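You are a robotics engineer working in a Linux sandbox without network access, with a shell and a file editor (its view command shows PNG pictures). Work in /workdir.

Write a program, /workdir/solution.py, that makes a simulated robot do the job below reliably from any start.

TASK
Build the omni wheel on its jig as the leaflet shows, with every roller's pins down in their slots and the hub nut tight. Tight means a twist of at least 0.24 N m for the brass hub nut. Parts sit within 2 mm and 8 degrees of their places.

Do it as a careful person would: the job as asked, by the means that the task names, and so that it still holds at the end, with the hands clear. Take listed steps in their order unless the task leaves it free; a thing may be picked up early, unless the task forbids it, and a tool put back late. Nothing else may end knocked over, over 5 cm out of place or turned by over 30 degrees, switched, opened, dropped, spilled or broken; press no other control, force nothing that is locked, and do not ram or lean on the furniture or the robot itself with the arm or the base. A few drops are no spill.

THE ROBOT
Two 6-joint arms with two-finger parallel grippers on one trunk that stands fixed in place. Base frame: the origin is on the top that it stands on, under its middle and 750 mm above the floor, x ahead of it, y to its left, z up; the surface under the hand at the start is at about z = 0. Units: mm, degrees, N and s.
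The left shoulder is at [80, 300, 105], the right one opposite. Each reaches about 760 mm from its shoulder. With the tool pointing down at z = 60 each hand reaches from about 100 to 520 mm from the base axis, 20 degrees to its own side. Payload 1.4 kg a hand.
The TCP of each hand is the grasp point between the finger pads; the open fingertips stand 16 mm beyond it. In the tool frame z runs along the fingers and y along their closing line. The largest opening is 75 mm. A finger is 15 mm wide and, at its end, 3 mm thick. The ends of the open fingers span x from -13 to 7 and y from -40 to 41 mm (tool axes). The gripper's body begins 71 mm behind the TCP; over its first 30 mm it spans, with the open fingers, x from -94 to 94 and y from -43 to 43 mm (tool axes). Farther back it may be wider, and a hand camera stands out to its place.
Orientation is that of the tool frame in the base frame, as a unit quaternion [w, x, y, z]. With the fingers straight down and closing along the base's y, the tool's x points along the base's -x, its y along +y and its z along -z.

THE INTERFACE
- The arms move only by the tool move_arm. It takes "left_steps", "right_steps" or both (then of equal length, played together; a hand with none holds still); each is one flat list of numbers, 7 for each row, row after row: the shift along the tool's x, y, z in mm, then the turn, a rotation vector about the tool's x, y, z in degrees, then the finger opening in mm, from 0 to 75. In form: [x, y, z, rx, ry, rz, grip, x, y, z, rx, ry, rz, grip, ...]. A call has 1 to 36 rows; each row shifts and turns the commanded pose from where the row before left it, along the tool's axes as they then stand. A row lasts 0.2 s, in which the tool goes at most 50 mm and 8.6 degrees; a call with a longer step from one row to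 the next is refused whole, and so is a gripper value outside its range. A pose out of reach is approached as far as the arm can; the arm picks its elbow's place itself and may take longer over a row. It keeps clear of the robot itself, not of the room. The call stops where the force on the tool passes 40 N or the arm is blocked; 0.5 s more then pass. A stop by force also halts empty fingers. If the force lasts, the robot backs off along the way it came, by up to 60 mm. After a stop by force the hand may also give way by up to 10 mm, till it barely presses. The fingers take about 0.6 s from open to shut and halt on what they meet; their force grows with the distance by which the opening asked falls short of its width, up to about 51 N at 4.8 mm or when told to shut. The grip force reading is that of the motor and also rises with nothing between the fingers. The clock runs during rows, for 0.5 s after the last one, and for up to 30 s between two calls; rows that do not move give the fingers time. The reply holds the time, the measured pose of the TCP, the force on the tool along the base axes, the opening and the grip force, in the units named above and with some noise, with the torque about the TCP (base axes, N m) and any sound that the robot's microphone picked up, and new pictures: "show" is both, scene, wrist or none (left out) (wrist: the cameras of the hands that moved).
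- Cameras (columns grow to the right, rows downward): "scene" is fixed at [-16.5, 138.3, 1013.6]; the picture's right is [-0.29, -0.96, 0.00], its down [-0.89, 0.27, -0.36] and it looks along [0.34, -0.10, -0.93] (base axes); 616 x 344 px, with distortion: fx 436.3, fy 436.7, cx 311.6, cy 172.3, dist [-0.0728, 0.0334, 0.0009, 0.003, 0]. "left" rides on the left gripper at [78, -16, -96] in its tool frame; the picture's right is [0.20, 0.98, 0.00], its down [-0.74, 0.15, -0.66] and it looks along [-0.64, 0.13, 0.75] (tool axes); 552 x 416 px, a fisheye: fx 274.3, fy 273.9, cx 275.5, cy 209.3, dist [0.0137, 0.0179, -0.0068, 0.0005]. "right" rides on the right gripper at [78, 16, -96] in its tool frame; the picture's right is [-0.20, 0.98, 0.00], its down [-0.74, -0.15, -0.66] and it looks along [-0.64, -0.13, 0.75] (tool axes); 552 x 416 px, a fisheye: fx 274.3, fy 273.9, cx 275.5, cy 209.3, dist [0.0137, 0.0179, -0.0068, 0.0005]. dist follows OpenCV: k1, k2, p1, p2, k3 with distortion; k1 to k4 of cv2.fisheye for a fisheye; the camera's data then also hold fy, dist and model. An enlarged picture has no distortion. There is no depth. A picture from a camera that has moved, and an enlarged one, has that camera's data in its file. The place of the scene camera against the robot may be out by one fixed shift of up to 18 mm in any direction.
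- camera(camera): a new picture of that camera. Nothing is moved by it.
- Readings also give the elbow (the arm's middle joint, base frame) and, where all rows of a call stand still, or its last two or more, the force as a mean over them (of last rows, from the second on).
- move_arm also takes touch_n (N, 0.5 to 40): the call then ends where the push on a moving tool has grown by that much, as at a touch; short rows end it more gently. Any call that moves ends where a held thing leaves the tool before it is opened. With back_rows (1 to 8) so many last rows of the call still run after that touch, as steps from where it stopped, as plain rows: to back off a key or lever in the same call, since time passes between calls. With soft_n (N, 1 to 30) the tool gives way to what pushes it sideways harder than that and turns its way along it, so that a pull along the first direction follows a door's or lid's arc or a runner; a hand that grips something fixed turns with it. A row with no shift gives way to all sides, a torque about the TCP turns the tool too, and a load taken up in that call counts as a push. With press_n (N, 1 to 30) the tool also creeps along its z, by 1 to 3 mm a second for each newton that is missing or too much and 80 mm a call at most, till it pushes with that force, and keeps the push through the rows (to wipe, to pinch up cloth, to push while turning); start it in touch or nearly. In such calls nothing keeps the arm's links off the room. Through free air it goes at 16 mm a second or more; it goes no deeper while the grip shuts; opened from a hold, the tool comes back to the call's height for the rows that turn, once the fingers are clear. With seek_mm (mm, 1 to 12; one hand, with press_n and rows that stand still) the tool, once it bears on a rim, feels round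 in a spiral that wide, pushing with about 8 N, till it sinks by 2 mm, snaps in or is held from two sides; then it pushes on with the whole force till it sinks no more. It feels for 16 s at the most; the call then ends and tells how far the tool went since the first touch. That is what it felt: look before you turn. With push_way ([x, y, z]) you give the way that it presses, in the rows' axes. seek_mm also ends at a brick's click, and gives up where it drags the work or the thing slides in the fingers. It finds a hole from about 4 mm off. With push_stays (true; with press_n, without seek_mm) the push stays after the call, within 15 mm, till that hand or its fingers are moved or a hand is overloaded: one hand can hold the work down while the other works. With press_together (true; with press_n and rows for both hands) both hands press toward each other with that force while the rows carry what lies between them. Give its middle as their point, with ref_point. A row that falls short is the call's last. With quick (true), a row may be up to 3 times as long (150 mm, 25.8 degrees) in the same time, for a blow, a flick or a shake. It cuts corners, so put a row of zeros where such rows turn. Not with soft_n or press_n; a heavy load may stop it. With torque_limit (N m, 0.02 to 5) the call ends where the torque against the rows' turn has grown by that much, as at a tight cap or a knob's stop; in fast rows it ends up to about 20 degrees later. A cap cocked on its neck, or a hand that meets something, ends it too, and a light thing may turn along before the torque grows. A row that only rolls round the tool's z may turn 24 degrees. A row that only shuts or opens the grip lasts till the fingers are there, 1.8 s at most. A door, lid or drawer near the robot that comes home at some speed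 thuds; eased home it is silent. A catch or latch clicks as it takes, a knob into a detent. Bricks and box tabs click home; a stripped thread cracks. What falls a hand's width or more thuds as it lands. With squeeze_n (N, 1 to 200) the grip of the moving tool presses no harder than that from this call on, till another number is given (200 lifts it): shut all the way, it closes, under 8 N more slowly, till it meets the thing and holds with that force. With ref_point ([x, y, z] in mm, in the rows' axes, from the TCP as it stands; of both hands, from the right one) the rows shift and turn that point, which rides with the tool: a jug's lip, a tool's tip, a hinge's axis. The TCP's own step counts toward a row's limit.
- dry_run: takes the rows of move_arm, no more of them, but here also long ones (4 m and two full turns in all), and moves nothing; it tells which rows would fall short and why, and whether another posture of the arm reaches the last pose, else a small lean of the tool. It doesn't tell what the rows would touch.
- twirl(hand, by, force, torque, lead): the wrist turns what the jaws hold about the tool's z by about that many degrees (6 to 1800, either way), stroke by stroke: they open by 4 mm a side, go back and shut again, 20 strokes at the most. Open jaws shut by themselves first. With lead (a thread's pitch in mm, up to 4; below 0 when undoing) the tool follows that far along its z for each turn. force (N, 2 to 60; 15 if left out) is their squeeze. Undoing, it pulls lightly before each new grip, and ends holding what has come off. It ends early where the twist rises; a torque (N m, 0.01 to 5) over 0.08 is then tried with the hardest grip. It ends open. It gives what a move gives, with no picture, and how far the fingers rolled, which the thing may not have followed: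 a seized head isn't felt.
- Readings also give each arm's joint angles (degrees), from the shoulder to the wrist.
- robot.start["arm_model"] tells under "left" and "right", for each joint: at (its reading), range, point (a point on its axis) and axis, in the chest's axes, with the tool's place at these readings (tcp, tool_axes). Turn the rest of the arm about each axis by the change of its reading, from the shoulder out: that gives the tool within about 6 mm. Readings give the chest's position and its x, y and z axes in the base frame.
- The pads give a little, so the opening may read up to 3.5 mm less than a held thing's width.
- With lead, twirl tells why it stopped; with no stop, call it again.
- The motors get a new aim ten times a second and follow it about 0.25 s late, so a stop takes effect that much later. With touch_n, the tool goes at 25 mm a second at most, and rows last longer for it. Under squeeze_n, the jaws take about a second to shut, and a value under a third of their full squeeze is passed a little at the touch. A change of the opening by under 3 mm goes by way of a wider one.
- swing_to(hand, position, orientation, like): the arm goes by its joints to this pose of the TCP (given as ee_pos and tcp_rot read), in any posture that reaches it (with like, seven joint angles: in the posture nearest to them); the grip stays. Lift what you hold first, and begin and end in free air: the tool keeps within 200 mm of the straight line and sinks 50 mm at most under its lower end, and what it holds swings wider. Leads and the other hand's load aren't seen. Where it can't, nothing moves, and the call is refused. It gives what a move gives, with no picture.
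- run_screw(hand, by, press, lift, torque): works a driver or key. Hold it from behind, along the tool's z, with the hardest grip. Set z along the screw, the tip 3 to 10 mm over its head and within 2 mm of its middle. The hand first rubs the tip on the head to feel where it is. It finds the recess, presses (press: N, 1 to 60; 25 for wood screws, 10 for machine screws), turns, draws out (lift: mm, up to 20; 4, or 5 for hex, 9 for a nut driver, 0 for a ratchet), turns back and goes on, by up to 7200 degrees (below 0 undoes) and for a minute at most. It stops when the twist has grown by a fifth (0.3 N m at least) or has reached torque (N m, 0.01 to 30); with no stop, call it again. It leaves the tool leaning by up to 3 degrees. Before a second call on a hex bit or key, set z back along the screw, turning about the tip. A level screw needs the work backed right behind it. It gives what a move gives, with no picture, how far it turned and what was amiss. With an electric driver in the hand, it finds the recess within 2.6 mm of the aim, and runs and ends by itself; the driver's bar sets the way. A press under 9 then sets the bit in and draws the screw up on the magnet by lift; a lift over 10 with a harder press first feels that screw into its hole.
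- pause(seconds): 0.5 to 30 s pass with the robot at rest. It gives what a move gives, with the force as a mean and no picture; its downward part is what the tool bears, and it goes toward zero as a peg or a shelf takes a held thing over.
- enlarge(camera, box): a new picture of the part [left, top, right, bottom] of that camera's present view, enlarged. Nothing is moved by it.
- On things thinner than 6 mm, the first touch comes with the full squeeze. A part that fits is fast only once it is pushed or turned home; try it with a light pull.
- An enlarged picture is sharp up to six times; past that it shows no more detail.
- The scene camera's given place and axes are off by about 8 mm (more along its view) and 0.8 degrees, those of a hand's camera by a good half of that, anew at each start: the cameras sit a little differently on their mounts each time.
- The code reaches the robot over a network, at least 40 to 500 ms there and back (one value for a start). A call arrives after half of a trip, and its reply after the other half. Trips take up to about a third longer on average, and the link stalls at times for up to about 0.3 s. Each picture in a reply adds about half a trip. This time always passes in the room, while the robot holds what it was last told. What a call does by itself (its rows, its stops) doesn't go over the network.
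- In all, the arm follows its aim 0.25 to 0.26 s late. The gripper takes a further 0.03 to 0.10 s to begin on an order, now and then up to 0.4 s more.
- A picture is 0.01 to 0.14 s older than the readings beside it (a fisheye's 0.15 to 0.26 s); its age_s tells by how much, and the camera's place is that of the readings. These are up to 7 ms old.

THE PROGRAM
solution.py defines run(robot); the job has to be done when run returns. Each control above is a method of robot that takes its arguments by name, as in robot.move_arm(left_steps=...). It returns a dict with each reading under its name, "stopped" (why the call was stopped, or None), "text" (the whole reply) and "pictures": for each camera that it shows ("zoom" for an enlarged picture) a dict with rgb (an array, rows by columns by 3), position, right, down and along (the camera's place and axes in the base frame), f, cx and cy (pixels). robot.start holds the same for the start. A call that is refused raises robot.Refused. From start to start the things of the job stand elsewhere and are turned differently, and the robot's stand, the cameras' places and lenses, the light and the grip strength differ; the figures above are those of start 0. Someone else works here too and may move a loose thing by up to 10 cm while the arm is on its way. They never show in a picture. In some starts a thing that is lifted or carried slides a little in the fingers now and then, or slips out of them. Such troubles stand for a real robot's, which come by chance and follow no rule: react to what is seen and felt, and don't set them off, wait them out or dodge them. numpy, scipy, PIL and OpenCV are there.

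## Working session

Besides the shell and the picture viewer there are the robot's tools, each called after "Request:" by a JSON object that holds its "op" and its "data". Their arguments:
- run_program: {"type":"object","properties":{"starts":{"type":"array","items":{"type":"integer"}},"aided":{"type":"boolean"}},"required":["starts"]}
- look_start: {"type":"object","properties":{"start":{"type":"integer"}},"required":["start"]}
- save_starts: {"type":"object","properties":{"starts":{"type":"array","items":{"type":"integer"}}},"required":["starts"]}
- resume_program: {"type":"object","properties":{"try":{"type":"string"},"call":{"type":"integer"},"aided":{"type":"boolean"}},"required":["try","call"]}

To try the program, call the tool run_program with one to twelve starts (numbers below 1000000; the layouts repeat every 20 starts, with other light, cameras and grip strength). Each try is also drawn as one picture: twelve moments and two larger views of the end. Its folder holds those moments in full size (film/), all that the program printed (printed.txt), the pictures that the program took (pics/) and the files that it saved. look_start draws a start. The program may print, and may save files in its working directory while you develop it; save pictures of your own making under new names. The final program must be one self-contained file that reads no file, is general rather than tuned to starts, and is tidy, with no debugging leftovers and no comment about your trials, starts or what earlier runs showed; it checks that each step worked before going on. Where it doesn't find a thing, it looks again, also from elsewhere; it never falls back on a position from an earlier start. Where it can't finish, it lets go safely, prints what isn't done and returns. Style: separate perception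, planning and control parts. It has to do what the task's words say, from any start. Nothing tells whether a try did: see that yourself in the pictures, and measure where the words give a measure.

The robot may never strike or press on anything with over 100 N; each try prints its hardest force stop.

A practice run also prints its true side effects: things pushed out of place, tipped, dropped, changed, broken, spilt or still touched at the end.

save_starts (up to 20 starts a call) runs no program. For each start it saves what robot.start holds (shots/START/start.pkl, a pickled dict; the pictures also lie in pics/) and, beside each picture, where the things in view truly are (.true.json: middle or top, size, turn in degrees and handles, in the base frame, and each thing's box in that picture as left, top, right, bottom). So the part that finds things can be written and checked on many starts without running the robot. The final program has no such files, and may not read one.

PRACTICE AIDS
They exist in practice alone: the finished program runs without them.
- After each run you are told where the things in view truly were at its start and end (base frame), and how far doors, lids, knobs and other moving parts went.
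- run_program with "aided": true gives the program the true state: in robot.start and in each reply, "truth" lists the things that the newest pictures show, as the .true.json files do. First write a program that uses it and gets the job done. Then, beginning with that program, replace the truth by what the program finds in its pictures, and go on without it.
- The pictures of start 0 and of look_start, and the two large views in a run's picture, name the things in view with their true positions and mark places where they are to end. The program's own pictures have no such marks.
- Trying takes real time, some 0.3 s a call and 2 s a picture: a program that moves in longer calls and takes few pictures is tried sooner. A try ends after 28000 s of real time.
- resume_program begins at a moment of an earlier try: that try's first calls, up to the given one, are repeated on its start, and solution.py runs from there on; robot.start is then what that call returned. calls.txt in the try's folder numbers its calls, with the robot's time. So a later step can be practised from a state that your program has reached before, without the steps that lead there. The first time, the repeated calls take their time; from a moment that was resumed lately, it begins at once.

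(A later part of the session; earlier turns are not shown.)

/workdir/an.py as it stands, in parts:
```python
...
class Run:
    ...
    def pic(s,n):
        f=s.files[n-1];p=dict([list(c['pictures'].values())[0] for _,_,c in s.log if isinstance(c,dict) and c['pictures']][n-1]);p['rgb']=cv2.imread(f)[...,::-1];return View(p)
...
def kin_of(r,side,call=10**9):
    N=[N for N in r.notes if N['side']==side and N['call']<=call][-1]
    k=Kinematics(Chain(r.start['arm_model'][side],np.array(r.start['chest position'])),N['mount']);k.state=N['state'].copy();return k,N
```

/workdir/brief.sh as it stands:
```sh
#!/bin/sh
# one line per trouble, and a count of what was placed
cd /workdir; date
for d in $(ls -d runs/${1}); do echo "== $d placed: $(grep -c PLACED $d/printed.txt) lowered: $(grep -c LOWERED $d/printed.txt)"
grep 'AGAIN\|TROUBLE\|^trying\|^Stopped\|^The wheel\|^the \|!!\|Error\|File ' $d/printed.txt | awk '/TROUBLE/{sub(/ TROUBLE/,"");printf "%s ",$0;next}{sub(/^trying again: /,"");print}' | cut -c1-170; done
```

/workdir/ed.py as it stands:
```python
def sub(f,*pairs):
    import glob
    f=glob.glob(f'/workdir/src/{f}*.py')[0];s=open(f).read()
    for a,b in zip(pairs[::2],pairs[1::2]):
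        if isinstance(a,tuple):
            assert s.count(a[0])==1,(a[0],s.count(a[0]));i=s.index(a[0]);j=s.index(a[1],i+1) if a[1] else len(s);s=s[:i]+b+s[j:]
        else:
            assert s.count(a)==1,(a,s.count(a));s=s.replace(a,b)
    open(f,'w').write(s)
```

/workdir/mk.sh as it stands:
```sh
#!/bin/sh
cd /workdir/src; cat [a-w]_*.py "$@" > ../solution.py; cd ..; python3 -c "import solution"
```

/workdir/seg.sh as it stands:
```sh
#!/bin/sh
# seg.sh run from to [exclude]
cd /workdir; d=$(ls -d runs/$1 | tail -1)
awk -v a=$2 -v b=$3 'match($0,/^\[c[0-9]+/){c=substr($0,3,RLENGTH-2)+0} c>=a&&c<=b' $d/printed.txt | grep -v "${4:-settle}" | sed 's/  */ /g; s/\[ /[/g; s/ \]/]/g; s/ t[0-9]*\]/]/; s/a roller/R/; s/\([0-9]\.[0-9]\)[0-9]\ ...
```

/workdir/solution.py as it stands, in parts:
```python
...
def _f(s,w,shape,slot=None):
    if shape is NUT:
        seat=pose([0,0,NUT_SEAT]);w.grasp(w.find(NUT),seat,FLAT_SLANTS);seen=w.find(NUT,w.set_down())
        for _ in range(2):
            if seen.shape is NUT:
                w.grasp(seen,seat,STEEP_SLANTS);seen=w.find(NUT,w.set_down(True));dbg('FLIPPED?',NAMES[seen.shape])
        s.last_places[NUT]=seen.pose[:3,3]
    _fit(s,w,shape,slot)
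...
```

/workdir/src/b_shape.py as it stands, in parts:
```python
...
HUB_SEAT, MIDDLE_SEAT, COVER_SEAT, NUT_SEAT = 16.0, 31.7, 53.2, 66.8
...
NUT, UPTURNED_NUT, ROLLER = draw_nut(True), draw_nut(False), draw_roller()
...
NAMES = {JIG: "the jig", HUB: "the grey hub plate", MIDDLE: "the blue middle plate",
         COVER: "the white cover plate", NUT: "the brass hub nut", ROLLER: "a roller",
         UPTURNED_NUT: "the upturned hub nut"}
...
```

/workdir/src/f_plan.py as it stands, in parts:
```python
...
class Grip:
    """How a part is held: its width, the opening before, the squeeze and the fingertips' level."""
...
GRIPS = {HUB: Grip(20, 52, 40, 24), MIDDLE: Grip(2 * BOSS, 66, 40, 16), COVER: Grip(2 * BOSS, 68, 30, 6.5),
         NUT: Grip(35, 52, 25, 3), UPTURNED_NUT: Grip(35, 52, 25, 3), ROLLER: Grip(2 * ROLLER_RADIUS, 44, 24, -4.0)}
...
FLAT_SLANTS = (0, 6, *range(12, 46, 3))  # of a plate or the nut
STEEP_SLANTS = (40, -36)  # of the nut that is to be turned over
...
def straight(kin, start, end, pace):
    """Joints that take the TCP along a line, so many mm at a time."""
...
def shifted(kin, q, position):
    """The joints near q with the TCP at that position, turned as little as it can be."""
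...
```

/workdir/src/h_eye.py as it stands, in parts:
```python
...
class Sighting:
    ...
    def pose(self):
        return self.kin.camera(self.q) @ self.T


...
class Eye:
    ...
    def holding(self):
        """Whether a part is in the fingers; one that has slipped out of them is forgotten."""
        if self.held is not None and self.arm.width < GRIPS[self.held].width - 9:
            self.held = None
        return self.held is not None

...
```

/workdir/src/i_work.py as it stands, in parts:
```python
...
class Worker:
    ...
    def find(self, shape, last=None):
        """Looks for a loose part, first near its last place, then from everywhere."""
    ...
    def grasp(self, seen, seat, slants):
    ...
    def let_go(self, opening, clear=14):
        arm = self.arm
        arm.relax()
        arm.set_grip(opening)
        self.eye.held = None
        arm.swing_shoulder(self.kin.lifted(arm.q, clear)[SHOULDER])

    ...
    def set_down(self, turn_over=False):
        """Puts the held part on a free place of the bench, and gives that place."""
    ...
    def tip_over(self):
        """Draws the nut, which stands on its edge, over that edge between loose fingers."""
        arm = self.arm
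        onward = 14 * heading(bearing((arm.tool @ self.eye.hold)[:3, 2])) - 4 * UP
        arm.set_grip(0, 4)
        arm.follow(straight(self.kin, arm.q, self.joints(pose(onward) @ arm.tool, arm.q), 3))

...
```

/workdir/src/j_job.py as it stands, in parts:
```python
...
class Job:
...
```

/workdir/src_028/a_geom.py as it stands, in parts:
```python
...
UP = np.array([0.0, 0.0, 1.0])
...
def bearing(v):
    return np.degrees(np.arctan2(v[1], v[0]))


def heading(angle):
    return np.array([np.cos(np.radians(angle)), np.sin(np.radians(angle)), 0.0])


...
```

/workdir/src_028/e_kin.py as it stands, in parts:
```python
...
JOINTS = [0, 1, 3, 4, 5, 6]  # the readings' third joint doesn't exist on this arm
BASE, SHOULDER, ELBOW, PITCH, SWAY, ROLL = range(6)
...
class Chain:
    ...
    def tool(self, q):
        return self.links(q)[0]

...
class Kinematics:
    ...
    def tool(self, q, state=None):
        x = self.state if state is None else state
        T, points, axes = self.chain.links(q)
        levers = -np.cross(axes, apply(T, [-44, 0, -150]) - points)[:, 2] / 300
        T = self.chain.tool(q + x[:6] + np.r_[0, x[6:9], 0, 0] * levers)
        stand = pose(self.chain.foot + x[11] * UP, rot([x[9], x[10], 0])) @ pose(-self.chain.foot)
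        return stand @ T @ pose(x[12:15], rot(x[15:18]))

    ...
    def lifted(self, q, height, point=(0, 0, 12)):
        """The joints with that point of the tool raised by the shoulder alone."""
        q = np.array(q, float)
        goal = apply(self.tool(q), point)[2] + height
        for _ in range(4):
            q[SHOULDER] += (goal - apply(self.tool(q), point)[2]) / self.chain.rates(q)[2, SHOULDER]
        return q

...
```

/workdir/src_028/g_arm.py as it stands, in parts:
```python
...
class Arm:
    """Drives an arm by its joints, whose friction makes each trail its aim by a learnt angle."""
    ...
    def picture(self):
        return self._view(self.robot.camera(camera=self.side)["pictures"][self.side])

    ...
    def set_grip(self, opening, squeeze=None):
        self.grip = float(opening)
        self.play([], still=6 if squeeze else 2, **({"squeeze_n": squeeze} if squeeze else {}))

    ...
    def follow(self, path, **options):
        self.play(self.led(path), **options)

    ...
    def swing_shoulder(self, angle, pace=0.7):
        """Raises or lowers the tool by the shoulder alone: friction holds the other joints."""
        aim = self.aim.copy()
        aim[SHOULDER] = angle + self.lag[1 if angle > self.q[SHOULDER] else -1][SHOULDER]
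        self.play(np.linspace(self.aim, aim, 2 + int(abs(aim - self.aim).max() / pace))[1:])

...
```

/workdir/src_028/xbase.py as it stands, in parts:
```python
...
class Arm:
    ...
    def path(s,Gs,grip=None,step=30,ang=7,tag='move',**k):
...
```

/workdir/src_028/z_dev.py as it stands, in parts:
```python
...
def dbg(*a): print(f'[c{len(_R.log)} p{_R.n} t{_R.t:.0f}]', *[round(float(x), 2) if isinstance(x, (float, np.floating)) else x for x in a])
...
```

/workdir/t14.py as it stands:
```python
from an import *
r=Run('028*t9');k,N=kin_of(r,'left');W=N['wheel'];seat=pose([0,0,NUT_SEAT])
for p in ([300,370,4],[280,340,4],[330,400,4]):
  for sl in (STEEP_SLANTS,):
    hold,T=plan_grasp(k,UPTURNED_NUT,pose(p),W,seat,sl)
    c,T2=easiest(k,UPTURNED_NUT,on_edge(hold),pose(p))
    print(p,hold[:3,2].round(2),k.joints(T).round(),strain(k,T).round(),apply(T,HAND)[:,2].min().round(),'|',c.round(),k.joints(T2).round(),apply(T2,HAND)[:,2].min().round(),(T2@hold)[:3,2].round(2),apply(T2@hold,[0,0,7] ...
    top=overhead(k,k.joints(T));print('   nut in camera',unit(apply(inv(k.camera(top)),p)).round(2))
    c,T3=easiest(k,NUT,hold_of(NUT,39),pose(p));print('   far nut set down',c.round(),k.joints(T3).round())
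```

```bash
cd /workdir && python3 - <<'E'
from an import *
r=Run('029*t0')
ims=[cv2.resize(r.pic(n).rgb[90:290,170:380],None,fx=2,fy=2,interpolation=cv2.INTER_CUBIC) for n in (49,50,55,56)]
cv2.imwrite('v/a.png',np.uint8(255*(np.hstack(ims)/255.)**.7)[...,::-1])
k,N=kin_of(r,'left')
for i in list(range(141,151)):
    n,a,c=r.log[i]
    if 'left_joint angles' in c:
        q=np.array(c['left_joint angles'])[JOINTS];print(i+1,n,k.tool(q)[:3,3].round(1),k.tool(q)[:3,2].round(2),c['left_wrist_force'],c['left_grip_width'],c['left_grip_force'])
for run,i0 in (('029*t9',141),('029*t6',175)):
    r=Run(run)
    for i in range(i0-1,i0+2):
        n,a,c=r.log[i];print(i+1,len(a['left_steps'])//7,c['t'],c['left_ee_pos'],c['left_grip_width'],c['left_grip_force'])
E
```

```text
142 move_arm [289.2 369.8  35.9] [ 0.54 -0.41 -0.74] [-0.5, 1.0, 1.3] 34.6 24.9
143 move_arm [291.1 368.1  29.5] [ 0.52 -0.44 -0.73] [-4.8, -1.5, 9.4] 34.6 24.7
145 move_arm [292.5 367.5  27.6] [ 0.52 -0.44 -0.73] [-2.9, -0.8, 5.8] 35.1 7.4
146 move_arm [287.  376.2  27.8] [ 0.53 -0.45 -0.72] [0.9, -2.8, 3.9] 35.1 6.9
148 move_arm [287.8 374.8  28.6] [ 0.53 -0.46 -0.71] [1.2, 0.2, 1.5] 35.1 7.3
149 move_arm [287.8 374.6  28.5] [ 0.53 -0.46 -0.71] [-0.7, -0.7, 0.3] 52.4 0.2
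150 move_arm [292.3 378.4  45.9] [ 0.58 -0.42 -0.7 ] [2.4, 1.7, -1.2] 52.4 0.1
151 move_arm [292.  376.5 136.2] [ 0.59 -0.42 -0.69] [0.2, -0.2, -3.7] 52.4 0.0
141 6 331.1 [600.8, 443.4, 14.5] 34.9 23.2
142 5 332.7 [601.0, 443.4, 15.5] 34.9 23.1
143 10 335.9 [602.9, 459.0, 113.4] 11.0 0.0
175 6 493.6 [311.3, 364.0, 27.8] 35.1 22.3
176 6 495.7 [312.4, 363.9, 29.9] 35.1 23.1
177 10 498.7 [316.8, 363.8, 115.4] 10.3 0.1
```

View /workdir/v/a.png

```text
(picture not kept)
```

```bash
cd /workdir && ./seg.sh '029*t9' 128 141 xx | cut -c1-150; python3 - <<'E'
from an import *
r=Run('029*t9')
for i in range(127,141):
    n,a,c=r.log[i]
    if n=='move_arm': print(i+1,c['left_wrist_force'],c['left_moment'],c['left_joint angles'])
E
python3 - <<'E'
import sys;sys.path.insert(0,'/workdir')
from ed import sub
sub('f_','STEEP_SLANTS = (40, -36)','STEEP_SLANTS = (43, -38)','TIPPING = 78.0  # the tilt that puts it on its edge','TIPPING = 86.0  # the tilt that stands it on its rim',
'NUT: Grip(35, 52, 25, 3), UPTURNED_NUT: Grip(35, 52, 25, 3)','NUT: Grip(35, 52, 35, 3), UPTURNED_NUT: Grip(35, 52, 35, 3)')
sub('i_','''        arm.swing_shoulder(self.kin.lifted(arm.q, -15)[SHOULDER])
''','''        arm.swing_shoulder(self.kin.lifted(arm.q, -12 if turn_over else -15)[SHOULDER])
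''',
'''            self.tip_over()
        self.let_go(GRIPS[shape].opening)
''','''            self.tip_over()
        else:
            self.let_go(GRIPS[shape].opening)
''',
('    def tip_over','    # --- fitting'),'''    def tip_over(self):
        """Lets the nut stand on its rim, reaches behind it and draws it over with shut fingers."""
        arm, start = self.arm, self.arm.tool
        onward = heading(bearing((start @ self.eye.hold)[:3, 2]))
        self.let_go(GRIPS[NUT].opening)
        for distance in (-45, 25):
            goal = shifted(self.kin, arm.q, start[:3, 3] + distance * onward + 17 * UP)
            arm.follow(straight(self.kin, arm.q, goal, 6))
            arm.set_grip(0)

''')
E
cat > src/x10.py <<'E'
# dev: no rollers; the nut is turned over once before it is fitted
Job.TRIES=4;Job.fit_rollers=lambda s,l:None
_fit=Job.fit
def _f(s,w,shape,slot=None):
    if shape is NUT:
        seat=pose([0,0,NUT_SEAT]);seen=w.find(NUT);moved=False
        for _ in range(4):
            if seen.shape is NUT:
                try:
                    w.grasp(seen,seat,STEEP_SLANTS if moved else FLAT_SLANTS);p=w.set_down(moved);moved=True
                except Trouble as t: dbg('AGAIN dev',t);w.eye.holding();p=seen.pose[:3,3];moved=False
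                seen=w.find(NUT,p);dbg('FLIPPED?',NAMES[seen.shape])
        s.last_places[NUT]=seen.pose[:3,3]
    _fit(s,w,shape,slot)
Job.fit=_f
_tip=Worker.tip_over;_sg=Arm.set_grip
def _t(w):
    w.arm.picture()
    def sg(a,*x): _sg(a,*x);a.picture();dbg('TIP',a.tool[:3,3],a.width,a.reply['left_wrist_force'])
    Arm.set_grip=sg
    try: _tip(w)
    finally: Arm.set_grip=_sg
Worker.tip_over=_t
E
./mk.sh x10.py z_dev.py; python3 t14.py
```

```text
[c129 p48] settle left 4 [0.0 0.0 -0.7 0.3 -0.1 0.0] [0.4 1.6 0.4 -0.7 0.6 0.7] [1.7 -0.7 3.3]
[c130 p49] see the brass hub nut 0.6 249.9 [611.3 437.0 1.1] d [-0.2 -0.2 -1.0] tilt 0.3 yaw -2.57
[c133 p49] settle left 0 [0.1 -0.0 -0.4 0.0 -0.1 -0.3] [0.3 1.7 0.3 -0.6 0.6 1.0] [2. -0.8 2.7]
[c136 p49] settle left 0 [0.2 0.1 -0.7 0.3 0.1 -0.2] [0.2 1.6 0.8 -0.9 0.3 1.] [2.0 -1.2 2.9]
[c139 p49] settle left 0 [0.0 -0.1 0.2 -0.1 -0.1 0.1] [0.3 1.8 0. -0.4 0.6 0.6] [0.1 -0.8 0.4]
[c141 p49] gripped 34.9 23.2 [3.8 0. 17.7]
 !! 143 move_arm ['stopped in row 10 (left hand): the held thing left the tool; the commanded pose is now the measured one']
Stopped: the left arm stopped: stopped in row 10 (left hand): the held thing left the tool; the commanded pose is now the measured one. Not done: the 
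129 [0.6, 0.9, 1.8] [-0.05, 0.07, -0.08] [-15.8, 54.2, 0.0, 46.6, 51.3, 83.1, -13.2]
131 [4.7, 1.0, -1.7] [-0.04, 0.07, 0.08] [-17.3, 52.9, 0.0, 49.3, 49.5, 81.5, -14.8]
133 [-0.4, 0.5, 2.6] [-0.02, 0.05, -0.08] [-15.7, 54.2, 0.0, 52.0, 45.9, 83.2, -13.5]
134 [0.3, -1.2, -3.3] [0.02, -0.08, 0.06] [-17.3, 52.2, 0.0, 50.9, 47.2, 81.6, -14.8]
136 [0.8, 0.9, 2.9] [-0.04, 0.09, -0.06] [-15.6, 54.3, 0.0, 51.7, 46.2, 83.5, -13.4]
137 [0.5, 0.0, -1.9] [0.02, -0.09, 0.05] [-17.4, 52.8, 0.0, 50.1, 47.5, 81.6, -14.8]
139 [-2.1, 0.0, 1.6] [0.0, 0.05, -0.05] [-15.8, 54.1, 0.0, 52.7, 45.6, 83.2, -13.0]
140 [-7.4, -1.4, -1.0] [0.01, -0.06, 0.0] [-15.8, 54.1, 0.0, 52.6, 45.7, 83.2, -13.1]
141 [-6.5, -2.1, -1.2] [0.02, -0.03, 0.01] [-15.9, 54.1, 0.0, 52.6, 45.7, 83.2, -13.1]
[300, 370, 4] [ 0.62  0.   -0.79] [  3.  36.  99.  78. 114. -28.] 13.0 20.0 | 15.0 [-41.  -8. 141.  39.  45. -73.] 19.0 [-0.76  0.64  0.07] [300. 370.  23.]
   nut in camera [-0.16 -0.26  0.95]
   far nut set down 9.0 [-34.  -8. 140.  37.  55. -66.]
[280, 340, 4] [ 0.62  0.   -0.79] [  9.  33. 104.  78. 111. -23.] 13.0 20.0 | 15.0 [-38. -10. 142.  48.  44. -85.] 19.0 [-0.64  0.76  0.07] [280. 340.  23.]
   nut in camera [-0.15 -0.29  0.95]
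   far nut set down 9.0 [-30. -12. 143.  44.  54. -75.]
[330, 400, 4] [ 0.62  0.   -0.79] [-42.  37.  97.  75.  66.  44.] 14.0 20.0 | 15.0 [-40.  -5. 140.  27.  48. -59.] 19.0 [-0.86  0.5   0.07] [330. 400.  23.]
   nut in camera [ 0.1  -0.16  0.98]
   far nut set down 8.0 [-33.  -7. 141.  22.  63. -43.]
```

Request:
{"op": "run_program", "data": {"starts": [0,18], "aided": true}}

```text
start 0: the program ran to its end; ended at 934 s after 326 calls; force stops 0; side effects: none; picture: runs/030_start0/film.png
truly, at the start (base frame, mm): steel wheel jig middle [292.0, 58.0, 13.0], turned -4.0 degrees; grey hub plate middle [244.0, 321.0, 34.0], turned -94.0 degrees; blue middle plate middle [306.0, 449.0, 15.0], turned -80.0 degrees; white cover plate middle [386.0, 315.0, 11.0], turned -104.0 degrees; red roller middle [253.0, -103.0, 14.0], turned -177.0 degrees; red roller middle [257.0, -184.0, 14.0], turned -177.0 degrees; red roller middle [261.0, -266.0, 14.0], turned -177.0 degrees; red roller middle [315.0, -100.0, 14.0], turned -177.0 degrees; red roller middle [319.0, -182.0, 14.0], turned -177.0 degrees; red roller middle [323.0, -263.0, 14.0], turned -177.0 degrees; red roller middle [377.0, -97.0, 14.0], turned -177.0 degrees; red roller middle [381.0, -179.0, 14.0], turned -177.0 degrees; red roller middle [385.0, -261.0, 14.0], turned -177.0 degrees; red roller middle [439.0, -94.0, 14.0], turned -177.0 degrees; red roller middle [443.0, -176.0, 14.0], turned -177.0 degrees; red roller middle [447.0, -258.0, 14.0], turned -177.0 degrees
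truly, at the end (base frame, mm): steel wheel jig middle [292.0, 58.0, 13.0], turned -4.0 degrees; grey hub plate middle [292.0, 58.0, 46.0], turned 175.0 degrees; blue middle plate middle [292.0, 58.0, 43.0], turned -126.0 degrees; white cover plate middle [292.0, 58.0, 60.0], turned -126.0 degrees; red roller middle [253.0, -103.0, 14.0], turned -177.0 degrees; red roller middle [257.0, -184.0, 14.0], turned -177.0 degrees; red roller middle [261.0, -266.0, 14.0], turned -177.0 degrees; red roller middle [315.0, -100.0, 14.0], turned -177.0 degrees; red roller middle [319.0, -182.0, 14.0], turned -177.0 degrees; red roller middle [323.0, -263.0, 14.0], turned -177.0 degrees; red roller middle [377.0, -97.0, 14.0], turned -177.0 degrees; red roller middle [381.0, -179.0, 14.0], turned -177.0 degrees; red roller middle [385.0, -261.0, 14.0], turned -177.0 degrees; red roller middle [439.0, -94.0, 14.0], turned -177.0 degrees; red roller middle [443.0, -176.0, 14.0], turned -177.0 degrees; red roller middle [447.0, -258.0, 14.0], turned -177.0 degrees

start 18: the program ran to its end; ended at 982 s after 383 calls; force stops 0; side effects: none; picture: runs/030_start18/film.png
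truly, at the start (base frame, mm): steel wheel jig middle [359.0, 46.0, 13.0], turned -82.0 degrees; grey hub plate middle [262.0, 249.0, 34.0], turned -90.0 degrees; blue middle plate middle [313.0, 381.0, 15.0], turned -76.0 degrees; white cover plate middle [404.0, 253.0, 11.0], turned -100.0 degrees; red roller middle [246.0, -134.0, 14.0], turned -175.0 degrees; red roller middle [254.0, -216.0, 14.0], turned -175.0 degrees; red roller middle [261.0, -297.0, 14.0], turned -175.0 degrees; red roller middle [308.0, -128.0, 14.0], turned -175.0 degrees; red roller middle [316.0, -210.0, 14.0], turned -175.0 degrees; red roller middle [323.0, -292.0, 14.0], turned -175.0 degrees; red roller middle [370.0, -123.0, 14.0], turned -175.0 degrees; red roller middle [377.0, -204.0, 14.0], turned -175.0 degrees; red roller middle [385.0, -286.0, 14.0], turned -175.0 degrees; red roller middle [432.0, -117.0, 14.0], turned -175.0 degrees; red roller middle [439.0, -199.0, 14.0], turned -175.0 degrees; red roller middle [447.0, -280.0, 14.0], turned -175.0 degrees
truly, at the end (base frame, mm): steel wheel jig middle [359.0, 46.0, 13.0], turned -82.0 degrees; grey hub plate middle [359.0, 46.0, 46.0], turned -144.0 degrees; blue middle plate middle [359.0, 46.0, 43.0], turned 156.0 degrees; white cover plate middle [359.0, 46.0, 60.0], turned -144.0 degrees; red roller middle [246.0, -134.0, 14.0], turned -175.0 degrees; red roller middle [254.0, -216.0, 14.0], turned -175.0 degrees; red roller middle [261.0, -297.0, 14.0], turned -175.0 degrees; red roller middle [308.0, -128.0, 14.0], turned -175.0 degrees; red roller middle [316.0, -210.0, 14.0], turned -175.0 degrees; red roller middle [323.0, -292.0, 14.0], turned -175.0 degrees; red roller middle [370.0, -123.0, 14.0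], turned -175.0 degrees; red roller middle [377.0, -204.0, 14.0], turned -175.0 degrees; red roller middle [385.0, -286.0, 14.0], turned -175.0 degrees; red roller middle [432.0, -117.0, 14.0], turned -175.0 degrees; red roller middle [439.0, -199.0, 14.0], turned -175.0 degrees; red roller middle [447.0, -280.0, 14.0], turned -175.0 degrees
```

```bash
cd /workdir && ./brief.sh '030*'; for s in 0 18; do ./seg.sh "030*t$s" 112 405 'settle\|tw \|see \|held\|line up'; done
```

```text
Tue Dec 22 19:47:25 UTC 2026
== runs/030_start0 placed: 4 lowered: 4
The wheel is built and its nut is tight.
== runs/030_start18 placed: 4 lowered: 4
The wheel is built and its nut is tight.
[c112 p41] PLACED the white cover plate [-0.2 -0.7 0.5] 0.97
[c122 p45] gripped 34.5 33.9 [-0.7 0. 18.7]
[c127 p45] set down [-0.3 -0.0 -0.0] [0. 0.0 -1.] [-2.8, 1.0, 7.7]
[c134 p47] FLIPPED? the brass hub nut
[c141 p49] gripped 34.8 30.5 [-8.8 0. 16.7]
[c146 p49] set down [0.3 2.7 -0.5] [0.2 0.7 -0.6] [-2.9, 1.8, 2.5]
[c150 p51] TIP [291.6 352.8 27.1] 51.8 [-0.1, 0.6, 0.1]
[c154 p52] TIP [307.1 392.8 42.2] 0.1 [-1.3, -1.3, 0.7]
[c157 p53] TIP [281.0 330.0 42.4] 0.1 [-2.1, 3.6, -1.0]
[c161 p55] FLIPPED? the upturned hub nut
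[c171 p59] gripped 34.7 34.3 [-2. 0. 18.5]
[c176 p59] set down [-0.8 0.3 -0.1] [0. 0.0 -1.] [-2.8, -0.3, 7.9]
[c190 p63] gripped 34.8 34.0 [-8.4 0. 17.5]
[c195 p63] set down [-1.2 2.7 -0.1] [0.2 0.7 -0.6] [-2.1, 1.4, 5.0]
[c199 p65] TIP [289.9 352.5 28.2] 51.8 [0.4, 0.7, -1.5]
[c203 p66] TIP [305.1 393.8 42.2] 0.0 [-0.6, -0.6, 0.5]
[c206 p67] TIP [278.1 330.5 43.6] 0.0 [-2.1, 4.4, -1.6]
[c217 p71] gripped 35.0 29.5 [-2.7 0. 18.0]
[c225 p74] LOWERED the brass hub nut 8.4 [0.0 -0.2 0. -0.2 0.0 8.4] [-1.5, 3.5, 2.8]
[c325 p75] PLACED the brass hub nut [-0.0 -0.3 -0.2] 0.42
The wheel is built and its nut is tight.
[c118 p39] LOWERED the white cover plate 2.7 [-0.1 -1.1 0. 0.2 0.2 2.7] [1.1, 0.7, 1.1]
[c119 p39] down? 1.1 [4.8, -5.1, 4.9]
[c127 p40] PLACED the white cover plate [0.2 -0.0 0.2] 0.35
[c155 p46] gripped 34.8 31.8 [3.2 0. 18.0]
[c163 p46] set down [3.8 -0.2 3.1] [0.4 0. -0.8] [-5.3, 1.8, 12.0]
[c170 p48] FLIPPED? the brass hub nut
[c183 p50] gripped 34.5 30.5 [-9.4 0. 21.1]
[c189 p50] set down [4.3 5.0 -0.4] [0.4 0.6 -0.6] [-2.0, 0.3, 6.9]
[c193 p52] TIP [322.1 286. 28.3] 51.9 [0.3, 0.1, 0.7]
[c197 p53] TIP [350.1 319.4 40.0] 0.0 [0.4, -0.6, 0.7]
[c200 p54] TIP [308.4 265.6 47.0] 0.0 [0.8, 1.0, -2.7]
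[c204 p56] FLIPPED? the upturned hub nut
[c214 p60] gripped 34.8 31.9 [-1.3 0. 18.0]
[c219 p60] set down [0.2 -0.6 0.1] [0.0 0.0 -1.] [-2.3, 0.7, 8.4]
[c233 p64] gripped 34.7 33.4 [-7.7 0. 17.8]
[c238 p64] set down [1.4 1.5 -0.5] [0.4 0.5 -0.6] [-0.4, 1.0, 4.8]
[c242 p66] TIP [321.7 286.3 27.8] 51.7 [-0.3, 0.6, 0.2]
[c246 p67] TIP [352.8 318.0 44.1] 0.4 [-0.8, -1.0, 1.3]
[c249 p68] TIP [309.0 266.6 48.5] 0.4 [2.7, -1.4, 0.5]
[c260 p72] gripped 34.8 33.5 [-1.7 0. 18.0]
[c272 p76] LOWERED the brass hub nut 8.1 [-0.3 -0.2 0. 0.2 -0.0 8.1] [-3.0, 2.1, 3.1]
[c380 p77] PLACED the brass hub nut [0.1 -0.0 0.0] 0.51
The wheel is built and its nut is tight.
```

```bash
cd /workdir && ./mk.sh z_dev.py && df -h . | tail -1
```

```text
/dev/vda        252G  3.4G   78G   5% /
```

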